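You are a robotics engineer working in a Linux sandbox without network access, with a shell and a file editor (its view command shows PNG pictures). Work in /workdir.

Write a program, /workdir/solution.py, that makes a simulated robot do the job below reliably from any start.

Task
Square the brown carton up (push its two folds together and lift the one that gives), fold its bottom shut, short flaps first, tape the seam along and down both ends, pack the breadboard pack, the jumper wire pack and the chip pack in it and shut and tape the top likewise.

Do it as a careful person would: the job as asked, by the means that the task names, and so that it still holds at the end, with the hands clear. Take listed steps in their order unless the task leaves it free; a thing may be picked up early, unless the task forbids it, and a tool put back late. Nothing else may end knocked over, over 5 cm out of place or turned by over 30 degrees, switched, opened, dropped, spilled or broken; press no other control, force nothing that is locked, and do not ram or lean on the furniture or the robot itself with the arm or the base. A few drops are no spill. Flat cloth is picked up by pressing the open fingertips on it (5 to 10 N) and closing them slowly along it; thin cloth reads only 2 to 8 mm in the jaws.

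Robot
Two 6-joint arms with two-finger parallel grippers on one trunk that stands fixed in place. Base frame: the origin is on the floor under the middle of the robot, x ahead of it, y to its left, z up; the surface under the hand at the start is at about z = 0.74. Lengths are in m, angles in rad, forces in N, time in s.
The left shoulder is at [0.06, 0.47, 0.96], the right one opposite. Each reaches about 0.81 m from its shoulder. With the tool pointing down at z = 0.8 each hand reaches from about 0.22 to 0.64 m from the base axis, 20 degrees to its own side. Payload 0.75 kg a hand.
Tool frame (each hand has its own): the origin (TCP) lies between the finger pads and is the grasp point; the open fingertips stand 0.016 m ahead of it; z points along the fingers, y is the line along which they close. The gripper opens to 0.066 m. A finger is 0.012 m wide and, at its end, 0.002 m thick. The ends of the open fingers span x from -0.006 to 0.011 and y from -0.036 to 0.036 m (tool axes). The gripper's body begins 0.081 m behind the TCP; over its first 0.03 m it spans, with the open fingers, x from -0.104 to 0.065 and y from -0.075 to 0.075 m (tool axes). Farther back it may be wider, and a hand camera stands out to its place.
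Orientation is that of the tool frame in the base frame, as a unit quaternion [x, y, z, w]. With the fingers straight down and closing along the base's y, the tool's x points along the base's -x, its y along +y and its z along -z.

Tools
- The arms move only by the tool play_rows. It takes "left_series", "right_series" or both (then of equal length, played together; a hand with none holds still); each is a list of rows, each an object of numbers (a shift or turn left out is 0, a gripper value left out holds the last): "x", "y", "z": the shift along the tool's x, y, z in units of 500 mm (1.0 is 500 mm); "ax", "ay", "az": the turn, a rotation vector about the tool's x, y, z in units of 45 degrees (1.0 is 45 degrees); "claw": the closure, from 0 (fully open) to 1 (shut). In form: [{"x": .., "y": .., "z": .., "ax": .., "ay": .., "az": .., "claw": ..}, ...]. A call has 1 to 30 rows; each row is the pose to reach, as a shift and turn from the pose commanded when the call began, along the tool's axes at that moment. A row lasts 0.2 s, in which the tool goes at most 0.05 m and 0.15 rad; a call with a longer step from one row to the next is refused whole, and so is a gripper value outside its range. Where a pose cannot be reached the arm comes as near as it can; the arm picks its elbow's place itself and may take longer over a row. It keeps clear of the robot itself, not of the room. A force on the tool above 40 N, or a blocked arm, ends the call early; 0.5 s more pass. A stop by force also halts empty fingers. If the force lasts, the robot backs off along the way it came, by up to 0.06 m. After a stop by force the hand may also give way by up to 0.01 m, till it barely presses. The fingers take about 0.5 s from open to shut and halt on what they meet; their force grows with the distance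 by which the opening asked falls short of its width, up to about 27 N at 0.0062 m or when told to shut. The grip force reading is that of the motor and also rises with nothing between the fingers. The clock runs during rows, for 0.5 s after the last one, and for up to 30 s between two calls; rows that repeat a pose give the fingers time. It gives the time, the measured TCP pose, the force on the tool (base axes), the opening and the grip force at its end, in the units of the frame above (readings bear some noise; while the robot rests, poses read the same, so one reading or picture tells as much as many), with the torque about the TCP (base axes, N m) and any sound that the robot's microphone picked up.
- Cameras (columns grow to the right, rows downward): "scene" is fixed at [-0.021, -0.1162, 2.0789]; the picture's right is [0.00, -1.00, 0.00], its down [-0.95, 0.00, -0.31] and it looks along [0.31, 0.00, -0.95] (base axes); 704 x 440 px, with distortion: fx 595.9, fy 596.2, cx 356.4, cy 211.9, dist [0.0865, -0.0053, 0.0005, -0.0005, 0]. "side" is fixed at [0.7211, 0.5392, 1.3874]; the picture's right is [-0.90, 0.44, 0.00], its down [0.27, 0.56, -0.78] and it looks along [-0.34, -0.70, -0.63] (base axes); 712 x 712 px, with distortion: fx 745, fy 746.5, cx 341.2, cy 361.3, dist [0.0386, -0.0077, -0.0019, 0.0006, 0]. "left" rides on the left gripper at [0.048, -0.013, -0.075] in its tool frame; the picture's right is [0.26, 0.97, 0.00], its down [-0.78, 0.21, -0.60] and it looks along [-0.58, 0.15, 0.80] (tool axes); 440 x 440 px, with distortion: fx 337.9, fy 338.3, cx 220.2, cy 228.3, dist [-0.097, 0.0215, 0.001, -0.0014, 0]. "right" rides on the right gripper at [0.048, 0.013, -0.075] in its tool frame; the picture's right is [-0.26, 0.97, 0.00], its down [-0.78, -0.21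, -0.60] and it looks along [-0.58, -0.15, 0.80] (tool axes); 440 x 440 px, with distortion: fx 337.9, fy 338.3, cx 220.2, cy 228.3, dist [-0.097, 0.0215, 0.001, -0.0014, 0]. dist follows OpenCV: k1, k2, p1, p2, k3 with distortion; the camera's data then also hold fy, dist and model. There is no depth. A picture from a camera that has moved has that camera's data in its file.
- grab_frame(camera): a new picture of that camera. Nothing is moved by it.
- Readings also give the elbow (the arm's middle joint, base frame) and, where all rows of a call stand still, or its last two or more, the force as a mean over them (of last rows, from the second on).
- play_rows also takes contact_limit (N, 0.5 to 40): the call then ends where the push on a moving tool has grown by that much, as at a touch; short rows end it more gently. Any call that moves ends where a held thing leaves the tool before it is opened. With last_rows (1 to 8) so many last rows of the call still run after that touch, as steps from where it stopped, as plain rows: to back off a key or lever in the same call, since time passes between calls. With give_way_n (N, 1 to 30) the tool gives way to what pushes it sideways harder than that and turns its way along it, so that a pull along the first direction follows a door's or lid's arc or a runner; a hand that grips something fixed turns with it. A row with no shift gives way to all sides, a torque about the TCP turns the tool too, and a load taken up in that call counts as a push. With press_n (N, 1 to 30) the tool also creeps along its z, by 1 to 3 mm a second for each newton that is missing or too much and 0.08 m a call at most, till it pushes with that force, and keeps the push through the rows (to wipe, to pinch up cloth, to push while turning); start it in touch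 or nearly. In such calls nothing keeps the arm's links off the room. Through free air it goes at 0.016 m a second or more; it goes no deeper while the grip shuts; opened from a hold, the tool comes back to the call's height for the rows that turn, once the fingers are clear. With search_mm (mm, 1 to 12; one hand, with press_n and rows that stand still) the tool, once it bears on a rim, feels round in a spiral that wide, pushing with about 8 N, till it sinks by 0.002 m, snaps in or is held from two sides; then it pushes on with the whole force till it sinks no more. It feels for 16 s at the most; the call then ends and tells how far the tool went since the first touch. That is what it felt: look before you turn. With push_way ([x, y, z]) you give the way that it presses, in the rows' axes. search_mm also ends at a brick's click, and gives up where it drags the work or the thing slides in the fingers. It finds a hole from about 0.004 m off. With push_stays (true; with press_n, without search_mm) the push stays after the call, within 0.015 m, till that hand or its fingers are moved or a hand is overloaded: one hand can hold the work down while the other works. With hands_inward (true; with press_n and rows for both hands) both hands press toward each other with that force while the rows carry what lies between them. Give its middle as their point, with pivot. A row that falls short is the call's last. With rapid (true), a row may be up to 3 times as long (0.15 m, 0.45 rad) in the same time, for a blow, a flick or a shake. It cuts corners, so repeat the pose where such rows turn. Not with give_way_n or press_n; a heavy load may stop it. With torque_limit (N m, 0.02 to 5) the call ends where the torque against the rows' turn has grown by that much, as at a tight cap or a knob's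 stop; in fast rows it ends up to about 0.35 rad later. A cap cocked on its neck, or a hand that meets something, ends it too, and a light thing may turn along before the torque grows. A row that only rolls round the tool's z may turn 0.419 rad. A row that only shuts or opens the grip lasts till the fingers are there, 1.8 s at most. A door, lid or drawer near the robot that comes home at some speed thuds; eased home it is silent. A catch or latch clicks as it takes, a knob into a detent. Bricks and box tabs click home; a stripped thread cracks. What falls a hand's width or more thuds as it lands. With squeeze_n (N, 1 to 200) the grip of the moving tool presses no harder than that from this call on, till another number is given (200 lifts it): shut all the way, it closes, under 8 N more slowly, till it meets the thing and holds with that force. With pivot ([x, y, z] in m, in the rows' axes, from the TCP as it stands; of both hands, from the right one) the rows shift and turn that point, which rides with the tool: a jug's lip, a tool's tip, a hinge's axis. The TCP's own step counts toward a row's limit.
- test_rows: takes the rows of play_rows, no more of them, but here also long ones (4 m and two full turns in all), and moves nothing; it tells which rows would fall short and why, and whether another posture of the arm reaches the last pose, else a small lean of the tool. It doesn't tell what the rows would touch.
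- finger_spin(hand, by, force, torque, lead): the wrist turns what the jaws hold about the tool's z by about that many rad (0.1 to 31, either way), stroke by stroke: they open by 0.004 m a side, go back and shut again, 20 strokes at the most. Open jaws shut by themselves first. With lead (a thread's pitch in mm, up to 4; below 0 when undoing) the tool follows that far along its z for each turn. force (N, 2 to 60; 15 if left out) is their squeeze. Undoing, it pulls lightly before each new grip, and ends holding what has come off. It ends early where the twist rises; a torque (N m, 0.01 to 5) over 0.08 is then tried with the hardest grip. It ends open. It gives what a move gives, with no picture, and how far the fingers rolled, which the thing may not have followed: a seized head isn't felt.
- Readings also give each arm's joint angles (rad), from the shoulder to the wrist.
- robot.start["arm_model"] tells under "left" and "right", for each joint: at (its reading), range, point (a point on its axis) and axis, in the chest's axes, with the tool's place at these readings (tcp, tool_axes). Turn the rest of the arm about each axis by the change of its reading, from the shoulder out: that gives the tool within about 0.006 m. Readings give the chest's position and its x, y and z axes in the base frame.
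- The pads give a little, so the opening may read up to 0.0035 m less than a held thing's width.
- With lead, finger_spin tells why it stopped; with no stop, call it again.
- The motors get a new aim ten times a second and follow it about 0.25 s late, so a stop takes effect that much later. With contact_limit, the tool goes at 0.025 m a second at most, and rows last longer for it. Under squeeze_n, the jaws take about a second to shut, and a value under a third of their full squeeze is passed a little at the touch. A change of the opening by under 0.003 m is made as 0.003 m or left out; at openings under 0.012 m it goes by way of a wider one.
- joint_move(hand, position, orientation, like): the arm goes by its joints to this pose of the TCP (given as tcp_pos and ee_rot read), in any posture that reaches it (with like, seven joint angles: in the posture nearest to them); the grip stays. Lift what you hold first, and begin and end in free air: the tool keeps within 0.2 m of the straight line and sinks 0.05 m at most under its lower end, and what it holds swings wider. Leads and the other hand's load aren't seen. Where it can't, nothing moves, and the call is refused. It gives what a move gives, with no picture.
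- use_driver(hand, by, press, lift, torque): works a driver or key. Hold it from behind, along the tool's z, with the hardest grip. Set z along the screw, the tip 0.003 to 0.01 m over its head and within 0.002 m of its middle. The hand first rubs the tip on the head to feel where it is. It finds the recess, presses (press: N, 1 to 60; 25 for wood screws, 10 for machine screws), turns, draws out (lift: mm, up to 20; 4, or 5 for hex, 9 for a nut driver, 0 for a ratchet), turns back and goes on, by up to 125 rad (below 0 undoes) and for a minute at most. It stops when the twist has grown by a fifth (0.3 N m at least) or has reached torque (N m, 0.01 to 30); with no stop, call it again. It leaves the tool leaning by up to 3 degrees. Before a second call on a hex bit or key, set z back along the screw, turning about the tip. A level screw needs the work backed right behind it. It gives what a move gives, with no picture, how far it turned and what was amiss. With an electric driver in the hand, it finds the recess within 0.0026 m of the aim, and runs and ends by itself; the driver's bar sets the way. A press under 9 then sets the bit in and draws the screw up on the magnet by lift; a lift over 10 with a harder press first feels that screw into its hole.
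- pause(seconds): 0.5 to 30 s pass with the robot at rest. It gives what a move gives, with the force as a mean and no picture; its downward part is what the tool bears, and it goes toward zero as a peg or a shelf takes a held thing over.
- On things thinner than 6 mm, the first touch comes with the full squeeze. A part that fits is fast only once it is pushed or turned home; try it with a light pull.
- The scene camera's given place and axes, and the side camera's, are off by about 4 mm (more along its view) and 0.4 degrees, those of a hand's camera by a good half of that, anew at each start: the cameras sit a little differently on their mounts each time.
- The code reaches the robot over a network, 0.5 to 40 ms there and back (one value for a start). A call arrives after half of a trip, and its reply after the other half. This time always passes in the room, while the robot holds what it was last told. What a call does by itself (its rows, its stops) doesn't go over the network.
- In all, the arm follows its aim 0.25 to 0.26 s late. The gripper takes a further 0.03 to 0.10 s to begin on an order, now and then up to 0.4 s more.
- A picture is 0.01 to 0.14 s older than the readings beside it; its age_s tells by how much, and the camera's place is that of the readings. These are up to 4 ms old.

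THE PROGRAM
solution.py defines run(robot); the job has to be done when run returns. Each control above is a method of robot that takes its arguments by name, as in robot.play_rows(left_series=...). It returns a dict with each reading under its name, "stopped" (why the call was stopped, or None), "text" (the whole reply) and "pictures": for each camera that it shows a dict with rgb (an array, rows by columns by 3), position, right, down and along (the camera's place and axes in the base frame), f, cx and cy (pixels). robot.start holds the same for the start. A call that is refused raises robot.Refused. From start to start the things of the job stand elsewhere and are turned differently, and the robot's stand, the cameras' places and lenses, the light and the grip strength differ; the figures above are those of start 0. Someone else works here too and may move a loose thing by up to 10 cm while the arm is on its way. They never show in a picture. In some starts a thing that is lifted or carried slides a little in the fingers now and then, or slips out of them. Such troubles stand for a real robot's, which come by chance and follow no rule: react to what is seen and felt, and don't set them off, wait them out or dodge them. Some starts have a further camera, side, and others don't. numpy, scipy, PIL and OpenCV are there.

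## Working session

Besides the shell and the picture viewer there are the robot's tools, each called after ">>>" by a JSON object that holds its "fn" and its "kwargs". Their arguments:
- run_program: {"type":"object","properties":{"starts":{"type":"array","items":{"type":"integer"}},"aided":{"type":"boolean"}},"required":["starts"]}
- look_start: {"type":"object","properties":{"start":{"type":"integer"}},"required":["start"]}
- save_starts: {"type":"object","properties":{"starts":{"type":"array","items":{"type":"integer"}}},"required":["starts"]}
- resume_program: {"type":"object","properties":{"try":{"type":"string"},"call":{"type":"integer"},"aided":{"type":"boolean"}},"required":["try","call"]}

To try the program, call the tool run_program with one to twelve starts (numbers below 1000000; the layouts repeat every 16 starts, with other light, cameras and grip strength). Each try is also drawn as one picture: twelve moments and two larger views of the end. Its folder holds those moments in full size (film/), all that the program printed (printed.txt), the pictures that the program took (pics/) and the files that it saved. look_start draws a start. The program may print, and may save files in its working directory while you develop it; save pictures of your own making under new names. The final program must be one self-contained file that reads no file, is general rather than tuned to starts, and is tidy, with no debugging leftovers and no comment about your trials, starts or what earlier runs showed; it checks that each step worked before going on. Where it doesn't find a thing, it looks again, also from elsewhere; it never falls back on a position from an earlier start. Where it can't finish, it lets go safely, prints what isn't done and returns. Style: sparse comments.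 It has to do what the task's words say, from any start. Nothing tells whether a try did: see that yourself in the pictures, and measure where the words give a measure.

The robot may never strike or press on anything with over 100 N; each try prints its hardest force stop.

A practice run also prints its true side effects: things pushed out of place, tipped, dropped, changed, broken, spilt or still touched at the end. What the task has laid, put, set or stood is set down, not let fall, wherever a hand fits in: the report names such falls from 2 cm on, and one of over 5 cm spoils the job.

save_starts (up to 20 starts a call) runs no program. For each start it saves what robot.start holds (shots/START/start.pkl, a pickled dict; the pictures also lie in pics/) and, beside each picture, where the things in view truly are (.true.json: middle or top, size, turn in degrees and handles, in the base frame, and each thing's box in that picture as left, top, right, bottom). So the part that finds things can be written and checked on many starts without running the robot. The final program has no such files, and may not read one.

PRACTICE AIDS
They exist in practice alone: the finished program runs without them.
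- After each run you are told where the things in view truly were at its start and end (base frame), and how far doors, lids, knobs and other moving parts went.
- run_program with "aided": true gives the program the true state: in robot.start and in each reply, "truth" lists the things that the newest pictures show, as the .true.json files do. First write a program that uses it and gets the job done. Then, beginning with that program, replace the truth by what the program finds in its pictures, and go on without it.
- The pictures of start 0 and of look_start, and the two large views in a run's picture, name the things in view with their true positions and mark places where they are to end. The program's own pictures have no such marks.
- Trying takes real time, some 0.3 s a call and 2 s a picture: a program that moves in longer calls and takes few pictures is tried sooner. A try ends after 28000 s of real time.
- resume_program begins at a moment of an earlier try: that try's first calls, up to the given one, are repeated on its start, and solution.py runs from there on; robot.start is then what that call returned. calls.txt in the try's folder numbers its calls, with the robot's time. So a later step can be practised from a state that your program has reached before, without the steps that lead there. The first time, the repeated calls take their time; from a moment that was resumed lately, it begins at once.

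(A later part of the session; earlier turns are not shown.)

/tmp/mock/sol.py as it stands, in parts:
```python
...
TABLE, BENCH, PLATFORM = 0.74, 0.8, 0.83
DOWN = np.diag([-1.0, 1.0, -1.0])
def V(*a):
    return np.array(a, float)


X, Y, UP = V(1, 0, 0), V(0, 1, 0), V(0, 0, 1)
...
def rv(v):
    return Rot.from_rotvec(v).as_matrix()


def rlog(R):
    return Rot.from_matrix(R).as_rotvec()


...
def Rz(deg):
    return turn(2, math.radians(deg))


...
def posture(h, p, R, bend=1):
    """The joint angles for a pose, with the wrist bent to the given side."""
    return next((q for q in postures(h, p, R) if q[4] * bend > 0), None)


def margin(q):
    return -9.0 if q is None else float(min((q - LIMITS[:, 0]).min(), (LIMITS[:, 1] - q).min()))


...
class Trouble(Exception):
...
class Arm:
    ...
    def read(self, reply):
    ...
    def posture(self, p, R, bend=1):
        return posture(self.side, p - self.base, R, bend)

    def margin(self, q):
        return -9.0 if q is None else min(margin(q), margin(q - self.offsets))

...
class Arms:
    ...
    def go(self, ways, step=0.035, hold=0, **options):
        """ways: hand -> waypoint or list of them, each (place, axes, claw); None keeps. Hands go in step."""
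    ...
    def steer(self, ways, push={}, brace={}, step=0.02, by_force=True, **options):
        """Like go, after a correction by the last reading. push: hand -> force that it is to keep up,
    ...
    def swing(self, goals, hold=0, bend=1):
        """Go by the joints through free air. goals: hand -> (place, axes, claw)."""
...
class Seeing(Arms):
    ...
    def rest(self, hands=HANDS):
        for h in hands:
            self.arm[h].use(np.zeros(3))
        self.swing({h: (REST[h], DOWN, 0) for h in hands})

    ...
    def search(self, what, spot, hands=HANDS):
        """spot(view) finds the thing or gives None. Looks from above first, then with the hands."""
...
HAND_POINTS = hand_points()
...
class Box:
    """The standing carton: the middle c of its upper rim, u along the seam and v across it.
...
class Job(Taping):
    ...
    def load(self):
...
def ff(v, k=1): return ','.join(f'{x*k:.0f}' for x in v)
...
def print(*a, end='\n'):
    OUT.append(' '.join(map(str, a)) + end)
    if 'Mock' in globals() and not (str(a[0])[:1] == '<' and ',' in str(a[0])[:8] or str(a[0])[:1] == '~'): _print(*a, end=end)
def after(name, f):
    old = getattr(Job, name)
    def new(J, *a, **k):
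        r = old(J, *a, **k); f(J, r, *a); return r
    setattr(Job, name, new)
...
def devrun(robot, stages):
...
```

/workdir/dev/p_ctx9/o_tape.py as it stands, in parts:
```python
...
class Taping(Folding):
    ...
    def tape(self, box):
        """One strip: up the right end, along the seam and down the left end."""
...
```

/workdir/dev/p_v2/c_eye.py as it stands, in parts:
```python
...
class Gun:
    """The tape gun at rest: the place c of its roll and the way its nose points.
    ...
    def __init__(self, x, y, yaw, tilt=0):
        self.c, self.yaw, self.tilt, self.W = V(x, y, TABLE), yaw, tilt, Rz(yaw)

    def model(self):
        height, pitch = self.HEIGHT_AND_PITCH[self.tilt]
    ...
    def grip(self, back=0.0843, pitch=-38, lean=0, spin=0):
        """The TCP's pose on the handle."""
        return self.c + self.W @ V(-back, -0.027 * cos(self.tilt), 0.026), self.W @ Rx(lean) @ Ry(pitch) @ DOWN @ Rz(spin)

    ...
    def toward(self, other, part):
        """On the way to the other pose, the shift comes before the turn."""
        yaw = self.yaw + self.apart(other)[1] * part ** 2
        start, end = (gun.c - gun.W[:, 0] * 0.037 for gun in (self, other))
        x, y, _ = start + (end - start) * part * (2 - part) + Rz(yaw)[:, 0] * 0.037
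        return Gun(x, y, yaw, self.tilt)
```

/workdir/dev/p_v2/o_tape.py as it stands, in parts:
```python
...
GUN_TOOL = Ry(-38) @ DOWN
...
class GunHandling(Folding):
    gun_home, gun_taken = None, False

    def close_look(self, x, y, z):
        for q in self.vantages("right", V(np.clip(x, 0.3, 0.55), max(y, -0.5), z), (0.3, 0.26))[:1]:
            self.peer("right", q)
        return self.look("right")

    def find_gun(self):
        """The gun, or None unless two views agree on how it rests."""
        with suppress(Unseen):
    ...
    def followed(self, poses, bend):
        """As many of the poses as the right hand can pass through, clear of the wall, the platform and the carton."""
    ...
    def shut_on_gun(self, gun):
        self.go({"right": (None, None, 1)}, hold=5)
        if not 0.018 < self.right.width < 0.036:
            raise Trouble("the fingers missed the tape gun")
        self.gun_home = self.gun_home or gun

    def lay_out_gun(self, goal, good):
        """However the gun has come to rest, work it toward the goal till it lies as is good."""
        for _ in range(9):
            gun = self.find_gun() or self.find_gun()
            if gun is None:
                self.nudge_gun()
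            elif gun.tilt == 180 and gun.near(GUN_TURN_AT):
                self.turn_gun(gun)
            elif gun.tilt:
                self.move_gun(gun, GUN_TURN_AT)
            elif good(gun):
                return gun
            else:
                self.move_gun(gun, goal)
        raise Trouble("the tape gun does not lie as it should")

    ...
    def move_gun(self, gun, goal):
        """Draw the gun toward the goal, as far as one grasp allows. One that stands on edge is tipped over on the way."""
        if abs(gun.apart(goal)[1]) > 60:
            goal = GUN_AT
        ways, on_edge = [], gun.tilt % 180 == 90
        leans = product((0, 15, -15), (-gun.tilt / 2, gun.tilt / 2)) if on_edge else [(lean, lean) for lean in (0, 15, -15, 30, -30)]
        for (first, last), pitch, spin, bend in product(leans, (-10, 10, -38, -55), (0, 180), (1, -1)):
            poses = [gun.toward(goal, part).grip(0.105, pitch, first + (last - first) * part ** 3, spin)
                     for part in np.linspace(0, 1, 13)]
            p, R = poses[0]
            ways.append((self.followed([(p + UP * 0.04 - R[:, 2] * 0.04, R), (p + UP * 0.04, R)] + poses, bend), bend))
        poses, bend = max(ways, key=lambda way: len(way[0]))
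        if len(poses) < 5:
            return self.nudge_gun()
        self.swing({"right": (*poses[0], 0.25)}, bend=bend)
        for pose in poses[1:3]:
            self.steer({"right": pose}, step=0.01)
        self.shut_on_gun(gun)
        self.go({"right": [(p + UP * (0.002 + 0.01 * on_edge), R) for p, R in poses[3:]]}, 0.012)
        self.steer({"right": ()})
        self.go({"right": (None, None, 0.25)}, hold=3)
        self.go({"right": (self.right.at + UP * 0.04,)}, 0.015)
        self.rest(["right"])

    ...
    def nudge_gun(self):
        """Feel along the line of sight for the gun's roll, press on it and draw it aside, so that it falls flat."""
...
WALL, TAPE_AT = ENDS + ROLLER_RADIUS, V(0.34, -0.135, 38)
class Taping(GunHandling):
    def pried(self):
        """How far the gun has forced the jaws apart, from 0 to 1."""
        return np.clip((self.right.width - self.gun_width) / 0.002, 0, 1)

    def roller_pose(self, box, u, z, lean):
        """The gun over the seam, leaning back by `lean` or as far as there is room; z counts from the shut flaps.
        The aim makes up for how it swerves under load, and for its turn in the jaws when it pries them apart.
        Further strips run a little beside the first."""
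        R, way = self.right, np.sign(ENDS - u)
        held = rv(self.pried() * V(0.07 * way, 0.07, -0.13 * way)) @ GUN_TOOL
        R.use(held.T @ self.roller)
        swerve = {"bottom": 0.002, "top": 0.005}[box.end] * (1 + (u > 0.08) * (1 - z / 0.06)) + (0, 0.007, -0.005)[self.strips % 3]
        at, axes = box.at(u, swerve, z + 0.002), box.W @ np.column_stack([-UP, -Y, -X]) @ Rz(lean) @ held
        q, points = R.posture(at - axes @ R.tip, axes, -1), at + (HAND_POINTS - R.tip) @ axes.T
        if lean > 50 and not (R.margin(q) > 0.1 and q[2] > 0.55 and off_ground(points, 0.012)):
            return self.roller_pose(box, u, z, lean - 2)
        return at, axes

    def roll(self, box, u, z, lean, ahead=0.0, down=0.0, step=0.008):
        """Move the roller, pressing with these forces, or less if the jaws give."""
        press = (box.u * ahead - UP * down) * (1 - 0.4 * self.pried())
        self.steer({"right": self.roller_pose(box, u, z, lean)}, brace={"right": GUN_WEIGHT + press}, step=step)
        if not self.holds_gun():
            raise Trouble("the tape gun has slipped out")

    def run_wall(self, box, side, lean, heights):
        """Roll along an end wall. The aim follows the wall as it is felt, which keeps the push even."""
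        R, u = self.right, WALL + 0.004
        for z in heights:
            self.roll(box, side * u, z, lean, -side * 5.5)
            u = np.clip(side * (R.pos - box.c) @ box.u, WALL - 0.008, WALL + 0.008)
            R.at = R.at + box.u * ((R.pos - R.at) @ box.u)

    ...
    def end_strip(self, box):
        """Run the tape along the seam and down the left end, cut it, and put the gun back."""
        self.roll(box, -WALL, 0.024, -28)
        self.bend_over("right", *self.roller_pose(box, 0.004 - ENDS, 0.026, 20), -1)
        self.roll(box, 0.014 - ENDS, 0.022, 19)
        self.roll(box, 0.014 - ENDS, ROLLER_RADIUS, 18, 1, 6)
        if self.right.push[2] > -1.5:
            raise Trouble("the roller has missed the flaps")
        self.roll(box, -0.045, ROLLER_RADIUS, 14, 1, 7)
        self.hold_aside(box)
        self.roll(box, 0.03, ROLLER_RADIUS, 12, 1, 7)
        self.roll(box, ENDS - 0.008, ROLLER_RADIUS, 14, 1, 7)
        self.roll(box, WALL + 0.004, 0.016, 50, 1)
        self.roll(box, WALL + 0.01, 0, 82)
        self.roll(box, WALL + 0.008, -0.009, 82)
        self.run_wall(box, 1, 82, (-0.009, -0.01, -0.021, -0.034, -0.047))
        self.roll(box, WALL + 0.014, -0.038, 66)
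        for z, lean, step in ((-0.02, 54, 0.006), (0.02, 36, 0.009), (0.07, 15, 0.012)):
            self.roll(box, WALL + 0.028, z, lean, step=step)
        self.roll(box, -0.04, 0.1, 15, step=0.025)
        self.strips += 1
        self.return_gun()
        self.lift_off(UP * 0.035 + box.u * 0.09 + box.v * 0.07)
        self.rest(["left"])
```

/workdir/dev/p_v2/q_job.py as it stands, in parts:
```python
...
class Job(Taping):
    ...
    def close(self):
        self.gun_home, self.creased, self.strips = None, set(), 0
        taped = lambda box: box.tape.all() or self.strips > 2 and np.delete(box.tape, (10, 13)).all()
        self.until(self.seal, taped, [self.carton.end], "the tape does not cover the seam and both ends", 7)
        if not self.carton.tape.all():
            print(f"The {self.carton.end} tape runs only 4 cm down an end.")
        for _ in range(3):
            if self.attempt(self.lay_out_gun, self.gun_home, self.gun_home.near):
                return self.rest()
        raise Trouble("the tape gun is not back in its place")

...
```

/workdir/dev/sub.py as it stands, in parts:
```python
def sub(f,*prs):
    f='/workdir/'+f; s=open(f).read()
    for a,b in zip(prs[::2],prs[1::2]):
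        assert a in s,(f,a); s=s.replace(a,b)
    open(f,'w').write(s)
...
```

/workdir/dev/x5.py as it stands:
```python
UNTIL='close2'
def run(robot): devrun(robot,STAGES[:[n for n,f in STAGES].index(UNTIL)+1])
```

```bash
cd /workdir && cat > /tmp/e.py <<'E'
exec(open('dev/sub.py').read())
sub('p/o_tape.py','''    gun_home, gun_taken = None, False
''','''    gun_home, gun_taken, gun_missed = None, False, False
''','''        if not 0.018 < self.right.width < 0.036:
            raise Trouble("the fingers missed the tape gun")
''','''        self.gun_missed = not 0.018 < self.right.width < (0.05 if gun.tilt else 0.036)
        if self.gun_missed:
            raise Trouble("the fingers missed the tape gun")
''','''            if gun is None:
                self.nudge_gun()
''','''            if gun is None or gun.on_edge and self.gun_missed:
                self.gun_missed = False
                self.nudge_gun()
''','''        ways, on_edge = [], gun.tilt % 180 == 90
''','''        ways, on_edge = [], gun.on_edge
''','''.grip(0.105, pitch, first''','''.grip(0.105 + 0.03 * on_edge, pitch, first''')
sub('p/c_eye.py','''        self.c, self.yaw, self.tilt, self.W = V(x, y, TABLE), yaw, tilt, Rz(yaw)
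''','''        self.c, self.yaw, self.tilt, self.W = V(x, y, TABLE), yaw, tilt, Rz(yaw)
        self.on_edge = tilt % 180 == 90
''')
E
python3 /tmp/e.py; cat > dev/x12.py <<'E'
def spin_to(J, goal):
    gun=J.find_gun(); ways=[]
    for pitch, spin, bend in product((-10, 10, -38, -55), (0, 180), (1, -1)):
        poses = [gun.toward(goal, part).grip(0.135, pitch, 0, spin) for part in np.linspace(0, 1, 13)]
        p, R = poses[0]
        ways.append((J.followed([(p + UP * 0.04 - R[:, 2] * 0.04, R), (p + UP * 0.04, R)] + poses, bend), bend))
    poses, bend = max(ways, key=lambda way: len(way[0])); print('spin',len(poses))
    J.swing({"right": (*poses[0], 0.25)}, bend=bend)
    for pose in poses[1:3]: J.steer({"right": pose}, step=0.01)
    J.shut_on_gun(gun)
    J.go({"right": [(p + UP * 0.002, R) for p, R in poses[3:]]}, 0.012); J.steer({"right": ()})
    J.go({"right": (None, None, 0.25)}, hold=3); J.go({"right": (J.right.at + UP * 0.04,)}, 0.015); J.rest(["right"])
after('shut_on_gun',lambda J,*a: print('w',J.right.width,ff(np.degrees(rlog(DOWN.T@J.right.axes)))))
def a(J):
    g=J.gun_home; J.gun_home=Gun(*g.c[:2],g.yaw)
    spin_to(J,Gun(.5,-.36,30)); spin_to(J,Gun(.513,-.32,72))
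def fix(J): J.lay_out_gun(J.gun_home,J.gun_home.near)
def run(robot): devrun(robot,[('a',a),('fix',fix)])
E
./mk dev/x12.py 94.52 312 a
```

```text
resume 094_start52 312
```

>>> {"fn": "resume_program", "kwargs": {"try": "094_start52", "call": 312, "aided": true}}

```text
start 52: the program ran to its end; ended at 586 s after 77 calls; force stops 0; side effects: none; picture: runs/102_start52/film.png
truly, at the start (base frame, m): brown carton middle [0.365, -0.11, 0.742], turned -90.0 degrees; breadboard pack middle [0.568, 0.031, 0.75], turned -20.0 degrees; brown carton inside top [0.32, -0.11, 0.813], turned -90.0 degrees; jumper wire pack middle [0.395, 0.143, 0.753], turned -43.0 degrees; chip pack middle [0.402, 0.057, 0.752], turned -173.0 degrees; brown carton back wall middle [0.365, -0.25, 0.751], turned to 178.0 degrees (shut 90.0, open 0.0); brown carton back bottom flap middle [0.279, -0.25, 0.751], turned to 0.0 degrees (shut 90.0, open 0.0); brown carton back top flap middle [0.451, -0.25, 0.751], turned to 0.0 degrees (shut 90.0, open 0.0); brown carton left wall middle [0.365, -0.08, 0.748], turned to 2.0 degrees (shut 90.0, open 0.0); brown carton front bottom flap middle [0.279, -0.11, 0.742], turned to 0.0 degrees (shut 90.0, open 0.0); brown carton left bottom flap middle [0.283, -0.08, 0.748], turned to 0.0 degrees (shut 90.0, open 0.0); brown carton front top flap middle [0.451, -0.11, 0.742], turned to 0.0 degrees (shut 90.0, open 0.0); brown carton left top flap middle [0.447, -0.08, 0.748], turned to 0.0 degrees (shut 90.0, open 0.0); red tape gun middle [0.414, -0.461, 0.769], turned 10.0 degrees; red meter lead middle [0.57, 0.408, 0.806]; black meter lead middle [0.577, 0.406, 0.806]
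truly, at the end (base frame, m): brown carton middle [0.266, -0.078, 0.861], turned -89.0 degrees; breadboard pack middle [0.374, 0.56, 0.81], turned 0.0 degrees; brown carton inside top [0.338, -0.077, 0.906], turned -89.0 degrees; jumper wire pack middle [0.376, 0.475, 0.813], turned -1.0 degrees; chip pack middle [0.371, 0.391, 0.812], turned -180.0 degrees; red tape gun middle [0.415, -0.46, 0.769], turned 11.0 degrees; brown carton right wall middle [0.34, -0.182, 0.861], turned to 87.2 degrees (shut 90.0, open 0.0); brown carton left bottom flap middle [0.335, -0.011, 0.923], turned to 66.1 degrees (shut 90.0, open 0.0); brown carton left wall middle [0.336, 0.022, 0.861], turned to 87.2 degrees (shut 90.0, open 0.0); brown carton right bottom flap middle [0.34, -0.149, 0.922], turned to 66.9 degrees (shut 90.0, open 0.0); brown carton front bottom flap middle [0.266, -0.078, 0.948], turned to 0.1 degrees (shut 90.0, open 0.0); brown carton left top flap middle [0.336, 0.022, 0.779], turned to 0.0 degrees (shut 90.0, open 0.0); brown carton back wall middle [0.41, -0.082, 0.861], turned to 92.8 degrees (shut 90.0, open 0.0); brown carton back bottom flap middle [0.41, -0.082, 0.948], turned to 0.0 degrees (shut 90.0, open 0.0); brown carton back top flap middle [0.41, -0.082, 0.775], turned to -0.0 degrees (shut 90.0, open 0.0); brown carton front top flap middle [0.267, -0.078, 0.775], turned to 1.5 degrees (shut 90.0, open 0.0)
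truly, parts that move: brown carton back wall turns from 90 (shut) to 0 (open) degrees: 178 at the start, 45 to 178 on the way, 92.8 at the end; brown carton back bottom flap turns from 90 (shut) to 0 (open) degrees: 0 at the start, 0 to 0 on the way, 0 at the end; brown carton back top flap turns from 90 (shut) to 0 (open) degrees: 0 at the start, -0.7 to 3.1 on the way, -0 at the end; brown carton left wall turns from 90 (shut) to 0 (open) degrees: 2 at the start, 2 to 135 on the way, 87.2 at the end; brown carton front bottom flap turns from 90 (shut) to 0 (open) degrees: 0 at the start, 0 to 0.1 on the way, 0.1 at the end; brown carton left bottom flap turns from 90 (shut) to 0 (open) degrees: 0 at the start, 0 to 130.7 on the way, 66.1 at the end; brown carton front top flap turns from 90 (shut) to 0 (open) degrees: 0 at the start, 0 to 7.5 on the way, 1.5 at the end; brown carton left top flap turns from 90 (shut) to 0 (open) degrees: 0 at the start, 0 to 0 on the way, 0 at the end
```

```bash
cd /workdir && cut -c1-150 runs/102_start52/dev.txt; ./mk dev/x5.py
```

```text
== a 312
<gun@315> ('481,-365', 'y-38 s-90') true 451,-343,789 y-37 t90 err 1,0
spin 15
w 0.032 4,-10,37
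<gun@327> ('500,-362', 'y27 s-90') true 466,-381,789 y28 t90 err 1,2
spin 15
w 0.0338 -2,-10,-27
== fix 336
<gun@339> ('516,-319', 'y71 s-90') true 504,-356,789 y71 t90 err 0,2
w 0.0338 6,8,-72
moved 348
<gun@351> ('436,-416', 'y53 s180') true 405,-441,767 y54 t176 err -0,3
w 0.022 -4,-9,-52
moved 360
<gun@363> ('448,-449', 'y24 s180') true 411,-456,767 y25 t176 err -1,3
w 0.022 -0,0,156
turned 374
<gun@377> ('425,-403', 'y25 s0') true 395,-427,769 y24 t0 err 1,-2
w 0.0216 -2,-10,-24
moved 386
<gun@389> ('451,-444', 'y12 s0') true 415,-460,769 y11 t0 err 2,-2
```

>>> {"fn": "run_program", "kwargs": {"starts": [72], "aided": true}}

```text
start 72: the program ran to its end; ended at 1293 s after 860 calls; force stops 0; side effects: none; picture: runs/103_start72/film.png
truly, at the start (base frame, m): brown carton middle [0.365, -0.11, 0.742], turned -90.0 degrees; breadboard pack middle [0.532, 0.141, 0.75], turned 54.0 degrees; brown carton inside top [0.32, -0.11, 0.813], turned -90.0 degrees; jumper wire pack middle [0.375, 0.053, 0.753], turned -130.0 degrees; chip pack middle [0.423, 0.187, 0.752], turned 165.0 degrees; brown carton back wall middle [0.365, -0.25, 0.751], turned to 178.0 degrees (shut 90.0, open 0.0); brown carton back bottom flap middle [0.279, -0.25, 0.751], turned to 0.0 degrees (shut 90.0, open 0.0); brown carton back top flap middle [0.451, -0.25, 0.751], turned to 0.0 degrees (shut 90.0, open 0.0); brown carton left wall middle [0.365, -0.08, 0.748], turned to 2.0 degrees (shut 90.0, open 0.0); brown carton left bottom flap middle [0.283, -0.08, 0.748], turned to 0.0 degrees (shut 90.0, open 0.0); brown carton front bottom flap middle [0.279, -0.11, 0.742], turned to 0.0 degrees (shut 90.0, open 0.0); brown carton front top flap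 middle [0.451, -0.11, 0.742], turned to 0.0 degrees (shut 90.0, open 0.0); brown carton left top flap middle [0.447, -0.08, 0.748], turned to 0.0 degrees (shut 90.0, open 0.0); red tape gun middle [0.414, -0.461, 0.769], turned 10.0 degrees; red meter lead middle [0.57, 0.408, 0.806]; black meter lead middle [0.577, 0.406, 0.806]
truly, at the end (base frame, m): brown carton middle [0.396, -0.097, 0.792], turned -52.0 degrees; breadboard pack middle [0.359, -0.128, 0.754], turned 38.0 degrees; brown carton inside top [0.339, -0.141, 0.748], turned -52.0 degrees; jumper wire pack middle [0.35, -0.133, 0.776], turned -142.0 degrees; chip pack middle [0.344, -0.134, 0.801], turned -142.0 degrees; red tape gun middle [0.43, -0.464, 0.769], turned 8.0 degrees; brown carton back top flap middle [0.314, -0.167, 0.844], turned to 88.6 degrees (shut 90.0, open 0.0); brown carton right top flap middle [0.38, -0.196, 0.839], turned to 90.0 degrees (shut 90.0, open 0.0); brown carton back wall middle [0.285, -0.189, 0.792], turned to 92.1 degrees (shut 90.0, open 0.0); brown carton right wall middle [0.403, -0.223, 0.792], turned to 87.9 degrees (shut 90.0, open 0.0); brown carton front top flap middle [0.368, -0.119, 0.843], turned to 90.3 degrees (shut 90.0, open 0.0); brown carton left top flap middle [0.301, -0.09, 0.839], turned to 90.0 degrees (shut 90.0, open 0.0); brown carton back bottom flap middle [0.314, -0.167, 0.742], turned to 90.0 degrees (shut 90.0, open 0.0); brown carton left wall middle [0.278, -0.063, 0.792], turned to 87.9 degrees (shut 90.0, open 0.0); red meter lead middle [0.57, 0.408, 0.806]; black meter lead middle [0.577, 0.406, 0.806]
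truly, parts that move: brown carton back wall turns from 90 (shut) to 0 (open) degrees: 178 at the start, 45 to 178 on the way, 92.1 at the end; brown carton back bottom flap turns from 90 (shut) to 0 (open) degrees: 0 at the start, -0.7 to 90.4 on the way, 90 at the end; brown carton back top flap turns from 90 (shut) to 0 (open) degrees: 0 at the start, -1 to 90.4 on the way, 88.6 at the end; brown carton left wall turns from 90 (shut) to 0 (open) degrees: 2 at the start, 2 to 135 on the way, 87.9 at the end; brown carton left bottom flap turns from 90 (shut) to 0 (open) degrees: 0 at the start, 0 to 136.9 on the way, 89.7 at the end; brown carton front bottom flap turns from 90 (shut) to 0 (open) degrees: 0 at the start, -0.9 to 90.4 on the way, 90 at the end; brown carton front top flap turns from 90 (shut) to 0 (open) degrees: 0 at the start, -3.3 to 90.4 on the way, 90.3 at the end; brown carton left top flap turns from 90 (shut) to 0 (open) degrees: 0 at the start, 0 to 131.4 on the way, 90 at the end
!!@597 a move was stopped: stopped in row 5 (right hand): the held thing left [('start_strip', 1703), ('swing', 387)]
!!@694 a move was stopped: stopped in row 10 (right hand): the held thing lef [('start_strip', 1702), ('take_gun', 1541), ('swing', 387)]
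```

```bash
cd /workdir; sed -n '/== close /,/== flip/p' runs/103_start72/dev.txt | grep -v "^    " | cut -c1-125 | head -48; sed -n '/== close2/,$p' runs/103_start72/dev.txt | grep "^\[\|!!\|gun@" | cut -c1-110; python3 - <<'E'
import pickle
L=pickle.load(open('/workdir/runs/103_start72/log.pkl','rb'))
print(max(e[2]['right_grip_force'] for e in L if e[0]=='move'))
E
```

```text
== close 238
[bottom] 348,-135 y36 s94 90,90,90,90 T.............. err -1,1,-0 <@280> bbf=90 btf=6 fbf=90 ftf=-3 lbf=90 lw=88 rbf=90 | 289
<gun@283> ('448,-444', 'y10 s0') true 414,-461,769 y10 t0 err -0,-0
roller 1,0,-2
<-141,-47,-52@300> ro 8,-140,-34 sl 1,1,-0 e 3,4,12 P -0,0,3 w18 | 0,-1,-1 36
<-124,-47,-52@301> ro 3,-124,-44 sl -0,1,-0 e 1,3,3 P -1,3,7 w18 | 0,-1,-1 36
~<-120,-47,-52@302> ro 3,-118,-46 sl 1,1,1 e 0,6,4 P -2,8,5 w21 | 0,-1,-1 36
<-114,-46,-52@303> ro 7,-118,-49 sl 1,1,3 e 0,2,1 P -2,7,5 w24 | 0,-1,-1 36
<-113,-34,-52@304> ro 6,-118,-48 sl -1,1,6 e -1,4,-2 P -3,6,6 w35 | 0,-1,-1 36
~<-109,-20,-52@305> ro 10,-118,-33 sl -3,-1,10 e 1,-1,-3 P -2,6,6 w46 | 0,-1,-1 36
~<-110,-6,-52@306> ro 9,-118,-17 sl -4,-1,10 e 0,-1,-1 P 0,5,8 w46 | 0,-1,-1 36
<-116,24,-28@307> ro 28,-103,36 sl 0,3,2 e 2,2,2 P -1,0,6 w21 | 0,-1,-1 36
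<-90,22,19@309> ro 10,-96,19 sl 2,2,1 e 2,-2,-0 P -1,0,3 w18 | 0,-1,-1 36
~<-90,12,18@310> ro 9,-93,13 sl 1,2,1 e 3,3,2 P 0,-2,-9 w21 | 2,-1,-1 36
~<-45,12,14@311> ro 1,-55,12 sl -1,-0,1 e -0,-9,2 P 2,1,-7 w21 | 2,-1,-1 36
~~<30,12,12@317> ro 1,26,12 sl -1,-1,1 e 1,-3,2 P 1,2,-6 w21 | -2,-1,-1 36
~~<96,12,14@318> ro -0,92,12 sl -2,-1,1 e 2,-2,2 P 3,3,-8 w21 | -2,-1,-1 36
<120,16,50@319> ro -7,125,8 sl 0,-1,-1 e -7,6,-6 P 2,5,5 w18 | -2,-2,-1 36
<126,0,82@320> ro -3,119,-1 sl -0,-1,-1 e -1,-5,2 P 3,6,4 w18 | -2,-2,-1 36
<124,-9,82@321> ro -3,122,-12 sl -0,-1,-1 e -1,-1,2 P 4,7,4 w18 | -2,-2,-1 36
~<120,-9,82@322> ro -6,115,-24 sl 2,-3,-5 e 1,-9,0 P -0,-3,4 w27 | -2,-2,-1 36
<111,-10,82@323> ro -6,113,-31 sl 4,-4,-8 e -1,-1,-4 P -5,-12,6 w38 | -2,-2,-1 36
<110,-21,82@324> ro -6,114,-33 sl 5,-7,-10 e 0,2,-3 P -3,-12,5 w44 | -2,-2,-1 36
<112,-34,82@325> ro -4,114,-38 sl 6,-6,-11 e 0,-0,7 P 3,2,3 w44 | -2,-2,-1 36
~<111,-47,82@326> ro -5,114,-52 sl 5,-7,-10 e -0,0,4 P 1,-2,3 w44 | -2,-2,-1 36
<130,-38,66@327> ro -6,132,-54 sl 6,-7,-10 e 0,-2,-8 P -3,-7,7 w44 | -2,-2,-1 36
<144,-20,54@328> ro -6,150,-33 sl 5,-7,-10 e 2,-0,-5 P -3,-5,5 w44 | -2,-2,-1 36
<144,20,36@329> ro -5,153,14 sl 5,-6,-10 e -0,2,-1 P -3,-5,4 w44 | -2,-2,-1 36
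snap<144,70,15@330> ro 14,140,69 sl -1,1,-5 e 2,4,0 P -2,-3,3 w27 | -2,-2,-1 36
<-40,100,15@331> ro 10,-25,102 sl 0,0,-2 e 0,-0,6 P -3,-2,3 w21 | -2,-2,-1 36
[bottom] 348,-137 y36 s94 90,90,90,90 T############## err 1,-0,-0 <@351> bbf=90 fbf=90 lbf=90 lw=88 rbf=90 | 287,-177,861 y-5
<gun@354> ('454,-446', 'y10 s0') true 420,-462,769 y9 t0 err 0,-1
== flip 355
[top] 339,-139 y39 s90 90,90,90,90 T.............. err 0,1,1 <@580> bbf=90 btf=90 fbf=90 ftf=90 lbf=90 ltf=90 
<gun@583> ('455,-445', 'y10 s0') true 420,-462,769 y9 t0 err 0,-1
!!@597 a move was stopped: stopped in row 5 (right hand): the held thing left [('start_strip', 1703), ('swing'
<gun@608> ('480,-403', 'y-10 s0') 
[top] 340,-139 y38 s90 90,90,90,90 T############.. err 1,1,0 <@676> bbf=90 btf=90 ftf=90 ltf=90 lw=88 rtf=90 |
<gun@684> ('464,-448', 'y10 s0') true 430,-465,769 y10 t0 err 0,-1
!!@694 a move was stopped: stopped in row 10 (right hand): the held thing lef [('start_strip', 1702), ('take_g
<gun@702> ('431,-534', 'y14 s0') true 398,-553,769 y14 t0 err 0,-1
<gun@714> ('459,-460', 'y8 s0') true 424,-476,769 y8 t0 err -0,-0
[top] 340,-141 y38 s90 90,90,90,90 T############.. err 1,1,0 <@782> bbf=90 btf=89 ftf=90 ltf=90 lw=88 rtf=90 |
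<gun@790> ('466,-449', 'y9 s0') true 431,-465,769 y8 t0 err 0,-1
[top] 341,-142 y38 s90 90,90,90,90 T############## err 0,1,-0 <@856> bbf=90 btf=89 ftf=90 ltf=90 lw=88 rtf=90 
<gun@859> ('464,-448', 'y9 s0') true 430,-464,769 y8 t0 err -0,-0
20.7
```

```bash
cd /workdir && sed -n '/== close2/,$p' runs/103_start72/dev.txt | grep -A8 "^~*<96,12" | cut -c1-100; sed -n '/== close2/,$p' runs/103_start72/dev.txt | grep -A1 ",-47,82@" | cut -c1-100
```

```text
~~<96,12,14@639> ro 5,91,13 sl -2,-2,3 e 3,-2,4 P 1,3,-8 w24 | -1,-2,0 38
<120,16,50@640> ro -2,119,9 sl -1,-1,-1 e -7,5,-6 P 2,2,4 w18 | -1,-2,0 38
<126,0,82@641> ro 1,118,-2 sl -0,-1,-1 e -1,-4,3 P 4,6,2 w18 | -1,-2,0 38
<124,-9,82@642> ro 2,118,-19 sl 0,-1,-1 e -1,-3,-5 P -4,-6,7 w18 | -1,-2,0 38
~<120,-9,82@643> ro -4,116,-29 sl 3,-4,-6 e 2,-10,1 P -3,-9,6 w32 | -1,-2,0 38
<110,-10,82@644> ro -14,116,-40 sl 7,-10,-14 e -0,-5,-1 P -3,-9,6 w58 | -1,-2,0 38
<108,-21,82@645> ro -13,115,-42 sl 7,-11,-14 e -1,-1,0 P -2,-9,6 w58 | -1,-2,0 38
<108,-34,82@646> ro -12,116,-56 sl 8,-11,-14 e -0,-3,0 P -3,-8,6 w58 | -1,-2,0 38
<108,-47,82@647> ro -11,115,-67 sl 7,-11,-14 e -0,-3,0 P -2,-8,5 w58 | -1,-2,0 38
--
~<96,12,14@745> ro -7,55,14 sl -5,-10,6 e 6,-31,-0 P -0,3,-4 w41 | -1,-2,0 38
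<120,16,50@746> ro 4,110,27 sl -0,-5,-2 e -4,8,-1 P 2,4,4 w18 | -1,-2,0 38
<126,0,82@747> ro -5,124,-3 sl -0,-5,-1 e -1,-2,3 P 4,5,3 w18 | -1,-2,0 38
<124,-9,82@748> ro -3,120,-17 sl -0,-5,-1 e 0,-3,-3 P -4,-5,7 w18 | -1,-2,0 38
~<120,-9,82@749> ro -11,117,-29 sl 3,-9,-6 e 2,-12,-1 P -3,-8,7 w32 | -1,-2,0 38
<109,-10,82@750> ro -20,116,-34 sl 7,-14,-12 e -1,-4,-0 P -3,-8,7 w52 | -1,-2,0 38
<108,-21,82@751> ro -21,116,-36 sl 6,-16,-12 e -1,-1,1 P -4,-8,6 w52 | -1,-2,0 38
<108,-34,82@752> ro -17,116,-51 sl 7,-15,-13 e -0,-2,-0 P -2,-8,6 w52 | -1,-2,0 38
<108,-47,82@753> ro -18,117,-63 sl 6,-16,-13 e -1,-3,1 P -2,-8,6 w52 | -1,-2,0 38
--
~~<96,12,14@824> ro 3,90,14 sl 1,-2,0 e 5,-3,4 P 0,3,-10 w18 | -1,-2,0 38
<120,16,50@825> ro -7,124,5 sl 1,-1,-1 e -6,4,-5 P 3,3,4 w18 | -1,-2,0 38
<126,0,82@826> ro -1,120,-3 sl -0,-0,-1 e -3,-4,3 P 3,5,3 w18 | -1,-2,0 38
<124,-9,82@827> ro -1,118,-19 sl 0,-1,-1 e -1,-4,-5 P -4,-5,7 w18 | -1,-2,0 38
<120,-9,82@828> ro -1,116,-24 sl 2,-2,-4 e 1,-7,1 P -4,-8,6 w27 | -1,-2,0 38
~<113,-10,82@829> ro -9,116,-36 sl 6,-6,-11 e -0,-5,-0 P -3,-9,6 w49 | -1,-2,0 38
<108,-21,82@830> ro -7,116,-41 sl 7,-8,-14 e -1,1,0 P -3,-10,5 w58 | -1,-2,0 38
<109,-34,82@831> ro -8,115,-53 sl 7,-8,-13 e -0,-1,1 P -2,-7,6 w58 | -1,-2,0 38
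<108,-47,82@832> ro -7,116,-68 sl 7,-9,-14 e -0,-2,-0 P -2,-8,6 w58 | -1,-2,0 38
<108,-47,82@647> ro -11,115,-67 sl 7,-11,-14 e -0,-3,0 P -2,-8,5 w58 | -1,-2,0 38
<130,-38,66@648> ro -10,143,-56 sl 7,-11,-14 e 1,2,3 P 3,4,2 w58 | -1,-2,0 38
--
<108,-47,82@753> ro -18,117,-63 sl 6,-16,-13 e -1,-3,1 P -2,-8,6 w52 | -1,-2,0 38
<130,-38,66@754> ro -14,145,-52 sl 7,-15,-13 e 2,4,2 P 2,4,4 w52 | -1,-2,0 38
--
<108,-47,82@832> ro -7,116,-68 sl 7,-9,-14 e -0,-2,-0 P -2,-8,6 w58 | -1,-2,0 38
<130,-38,66@833> ro -6,143,-55 sl 7,-9,-14 e 1,3,4 P 2,4,3 w58 | -1,-2,0 38
```

```bash
cd /workdir && cat > /tmp/r.py <<'E'
import re,glob,numpy as np,collections
D=collections.defaultdict(list)
for f in sorted(glob.glob('runs/08[2-8]*/dev.txt')+glob.glob('runs/09[67]*/dev.txt')+glob.glob('runs/103*/dev.txt')):
    w0=None
    for l in open(f):
        m=re.search(r'<(-?\d+),(-?\d+),(-?\d+)@\d+> ro (\S+) sl (\S+) e (\S+) P (\S+) w(-?\d+)',l)
        if not m: continue
        u,z,lean=map(int,m.groups()[:3]); ro,sl=[np.array(m[k].split(','),float) for k in(4,5)]; w=int(m[8])
        if u==-141: w0,s0=w,sl
        if w0 is None: continue
        ph='right' if lean==-52 else 'left' if lean==82 and u<=122 else 'seam' if z==12 else None
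        if ph and abs(sl-s0).max()<20: D[ph].append((w-w0,*(sl-s0),f[5:16]))
for ph,rows in D.items():
    a=np.array([r[:4] for r in rows],float); print(ph)
    for lo,hi in((-5,2),(3,7),(8,14),(15,22),(23,31),(32,60)):
        k=(a[:,0]>=lo)&(a[:,0]<=hi)
        if k.any(): print('  dw',lo,hi,k.sum(),np.round(a[k].mean(0),1),np.round(a[k,1:].std(0),1),len({r[4] for r,kk in zip(rows,k) if kk}))
E
python3 /tmp/r.py; python3 dev/lat.py 87 2>/dev/null | head -20 | cut -c1-140
```

```text
right
  dw -5 2 474 [ 0.1 -0.1 -0.   0.4] [0.7 0.5 0.7] 29
  dw 3 7 55 [ 3.7 -0.6 -0.5  1.8] [0.7 0.8 1.1] 14
  dw 8 14 13 [ 9.1 -1.8 -1.5  4.2] [0.7 0.6 0.7] 6
  dw 15 22 15 [18.1 -2.9 -2.1  7.2] [1.  1.1 1. ] 4
  dw 23 31 15 [26.9 -5.  -3.8  9.7] [1.  1.  0.9] 3
  dw 32 60 3 [39.7 -7.3 -5.3 13.7] [1.2 0.9 2.5] 2
seam
  dw -5 2 283 [-0.1 -0.3 -0.9  0.6] [1.  1.4 0.7] 28
  dw 3 7 29 [ 3.9 -0.8 -0.8  1.8] [1.5 1.6 0.8] 8
  dw 8 14 8 [ 8.9 -1.   0.6  4.5] [1.7 1.4 0.7] 2
  dw 15 22 8 [17.8 -3.1 -1.9  8.5] [1.9 3.3 1.1] 3
  dw 23 31 3 [27.3 -5.  -5.  10.3] [0.  3.6 2.4] 2
  dw 32 60 3 [37.  -8.7 -1.7 13.3] [2.6 2.1 0.5] 2
left
  dw -5 2 264 [ 0.1  0.1 -1.5 -0.3] [1.  1.5 1. ] 24
  dw 3 7 83 [ 3.7  0.7 -2.5 -1. ] [1.3 2.5 2.2] 19
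  dw 8 14 26 [10.5  2.2 -4.4 -4.1] [1.3 3.1 2.5] 10
  dw 15 22 26 [18.2  3.2 -7.2 -4.3] [2.7 3.5 5.7] 11
  dw 23 31 14 [ 25.8   5.3  -7.8 -10.1] [0.8 1.1 0.6] 3
  dw 32 60 18 [ 36.6   6.6 -10.5 -12.8] [0.5 2.7 1. ] 3
43 b b -5   2/ -6/w17  -1/  0/w17  -4/-15/w18  -3/ -6/w18  -4/ -6/w18  -5/ -7/w18 ###### -0,0,-0,-0,2,4
43 T b -3  -3/ -6/w18 -10/  1/w20 -27/ -8/w17 -32/ -9/w18 -38/-12/w22 -43/-12/w27 ###..# -0,0,-0,-0,2,4
43 T b -5  -7/ -2/w18  -8/  1/w18 -12/ -6/w18 -15/ -4/w18 -15/ -7/w18 -20/ -9/w22 ####.# -0,0,-0,-0,2,4
43 T b -5  -6/ -6/w18  -8/  1/w18 -16/ -7/w18 -20/ -7/w18 -24/ -8/w22 -25/ -8/w24 ####.# -0,0,-0,-0,2,4
43 T b -4  -4/ -5/w18  -9/  2/w18 -18/ -9/w20 -24/ -3/w20 -28/ -7/w22 -32/ -8/w26 ####.# -0,0,-0,-0,2,4
43 T b -4  -3/ -8/w17  -7/  2/w17 -15/ -8/w18 -16/ -3/w18 -18/ -7/w18 -20/ -7/w18 ####.# -0,0,-0,-0,2,4
44 b b -2  -1/-11/w24  -2/  0/w20  -5/-10/w20  -5/ -7/w20  -5/ -4/w20  -4/ -6/w20 ###### -2,-0,0,5,-0,-2
44 T b  0   3/ -4/w24  -2/  0/w20  -3/ -5/w20  -5/ -5/w24  -6/ -6/w28  -5/ -8/w36 ###### -2,-0,0,5,-0,-2
47 b b -5  -4/ -5/w17  -1/  0/w17   0/ -6/w17   1/  2/w20   0/  4/w17  -1/ -3/w17 ###### -0,-0,-0,0,-1,3
47 T b  0 -12/ -7/w20 -11/  1/w17 -11/ -3/w20 -12/ -1/w20 -15/ -4/w20 -17/ -8/w20 ###### -0,-0,-0,0,-1,3
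48 b b -7   1/  0/w20   3/  0/w17   0/ -8/w20   0/ -1/w20   2/  5/w20   1/ -3/w20 ###### 0,-0,0,-1,-1,-1
48 T b -3  -5/ -2/w20  -4/  0/w17   0/ -2/w20  -1/ -2/w20  -1/ -3/w20  -1/ -4/w23 ###### 0,-0,0,-1,-1,-1
49 b b -6  -6/ -4/w22   1/  0/w18  -4/-21/w27   0/ -6/w29  -2/ -6/w30  -1/ -6/w32 ###### -0,-0,-0,1,1,0
49 T b -2  -6/-11/w27  -6/  1/w19 -12/-10/w26 -16/ -6/w29 -18/ -7/w34 -18/ -3/w34 ###### -0,-0,-0,1,1,0
50 b b -3   0/ -5/w19   3/  0/w19  -2/-13/w20  -3/ -3/w20  -3/ -3/w20  -3/ -7/w20 ###### 0,-0,-0,0,2,-3
50 T b  1  -7/ -7/w20  -7/  1/w19  -6/ -2/w19  -8/ -4/w19  -8/ -7/w20  -9/ -9/w22 ###### 0,-0,-0,0,2,-3
```

```bash
cd /workdir; cat > /tmp/e.py <<'E'
exec(open('dev/sub.py').read())
sub('p/o_tape.py','''    def pried(self):
        """How far the gun has forced the jaws apart, from 0 to 1."""
        return np.clip((self.right.width - self.gun_width) / 0.002, 0, 1)
''','''    def pried(self, most=1):
        """How far the gun has forced the jaws apart, in units of 2 mm."""
        return np.clip((self.right.width - self.gun_width) / 0.002, 0, most)
''','''        held = rv(self.pried() * V(0.07 * way, 0.07, -0.13 * way)) @ GUN_TOOL
''','''        held = rv(self.pried((2, 2, 1)) * V(0.063 * way, 0.07 - 0.025 * way, -0.13 * way)) @ GUN_TOOL
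''','''        press = (box.u * ahead - UP * down) * (1 - 0.4 * self.pried())
''','''        press = box.u * ahead * (1 - 0.2 * self.pried()) - UP * down * (1 - 0.4 * self.pried())
''','''        self.roll(box, WALL + 0.008, -0.009, 82)
        self.run_wall(box, 1, 82, (-0.009, -0.01, -0.021, -0.034, -0.047))
''','''        # The first touch is the firmest, so it goes to the first bare piece.
        bare = -0.009 - 0.016 * np.argmin(box.tape[11:])
        self.roll(box, WALL + 0.008, bare, 82)
        self.run_wall(box, 1, 82, [bare, bare - 0.001] + [z for z in (-0.021, -0.034, -0.047) if z < bare])
''')
sub('p/q_job.py','self.strips > 2 and','self.strips > 3 and','"the tape does not cover the seam and both ends", 7)','"the tape does not cover the seam and both ends", 8)')
E
python3 /tmp/e.py; cat dev/x11.py; python3 - <<'E'
exec(open('/workdir/dev/pv.py').read())
L,J=load('103.72'); R=J.right
for end in('bottom','top'):
    box=Box(end,*TAPE_AT)
    for dw in(0,.002,.004):
        R.width=J.gun_width+dw; out=[]
        for u,z,lean in((-WALL,-.047,-52),(-WALL,-.006,-52),(-.09,.0125,18),(.03,.0125,12),(.096,.0125,14),(WALL,-.009,82),(WALL,-.047,82),(WALL+.028,-.02,54),(WALL+.028,.02,36)):
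            at,ax=J.roller_pose(box,u,z,lean); q=R.posture(at-ax@R.tip,ax,1 if lean<0 else -1); pts=at+(HAND_POINTS-R.tip)@ax.T
            g=box.W.T@ax@GUN_TOOL.T
            out.append(f'{np.degrees(np.arctan2(-g[1,0],-g[2,0])):.0f}/{R.margin(q):.2f}/{q[4]:.1f}')
        print(end,dw,*out)
E
./mk dev/x5.py 103.72 close2
```

```text
def one(J):
    J.gun_home, J.creased, J.strips = None, set(), 0
    J.attempt(J.seal,J.carton); J.find_carton([J.carton.end])
def run(robot): devrun(robot,[('close2',one)])
bottom 0 -52/0.85/1.2 -52/0.90/1.2 18/0.49/-0.7 12/0.60/-0.8 14/0.70/-1.0 82/0.12/-1.7 82/0.12/-1.7 54/0.27/-1.5 36/0.42/-1.4
bottom 0.002 -59/0.85/1.2 -59/0.82/1.2 11/0.47/-0.6 5/0.63/-0.7 7/0.74/-0.9 89/0.20/-1.6 89/0.19/-1.6 61/0.35/-1.5 43/0.49/-1.3
bottom 0.004 -59/0.89/1.1 -59/0.79/1.1 11/0.65/-0.6 5/0.77/-0.8 7/0.85/-0.9 89/0.31/-1.5 89/0.28/-1.5 61/0.48/-1.3 43/0.62/-1.2
top 0 -52/0.69/1.2 -52/0.78/1.2 18/0.73/-0.5 12/0.79/-0.7 14/0.84/-0.8 76/0.15/-1.6 66/0.25/-1.5 54/0.34/-1.5 36/0.53/-1.3
top 0.002 -59/0.68/1.2 -59/0.78/1.2 11/0.77/-0.4 5/0.85/-0.6 7/0.90/-0.8 83/0.21/-1.6 71/0.32/-1.5 61/0.41/-1.4 43/0.58/-1.2
top 0.004 -59/0.72/1.1 -59/0.82/1.1 11/0.92/-0.4 5/1.01/-0.6 7/1.00/-0.8 85/0.27/-1.5 73/0.37/-1.4 61/0.53/-1.3 43/0.70/-1.1
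resume 103_start72 538
```

```bash
cd /workdir && ls p && wc -l p/*.py && head -5 solution.py && cat final.sh
```

```text
a_geo.py
b_arms.py
c_eye.py
d_look.py
e_packs.py
m_job.py
n_flaps.py
o_tape.py
q_job.py
z_dev.py
  137 p/a_geo.py
  272 p/b_arms.py
  267 p/c_eye.py
  200 p/d_look.py
  200 p/e_packs.py
  269 p/m_job.py
   99 p/n_flaps.py
  291 p/o_tape.py
  155 p/q_job.py
  113 p/z_dev.py
 2003 total
import copy
import math
from contextlib import suppress
from functools import partial
from itertools import product
#!/bin/sh
cat /workdir/p/[a-q]*.py > /workdir/solution.py
python3 -m py_compile /workdir/solution.py && wc -l /workdir/solution.py
```

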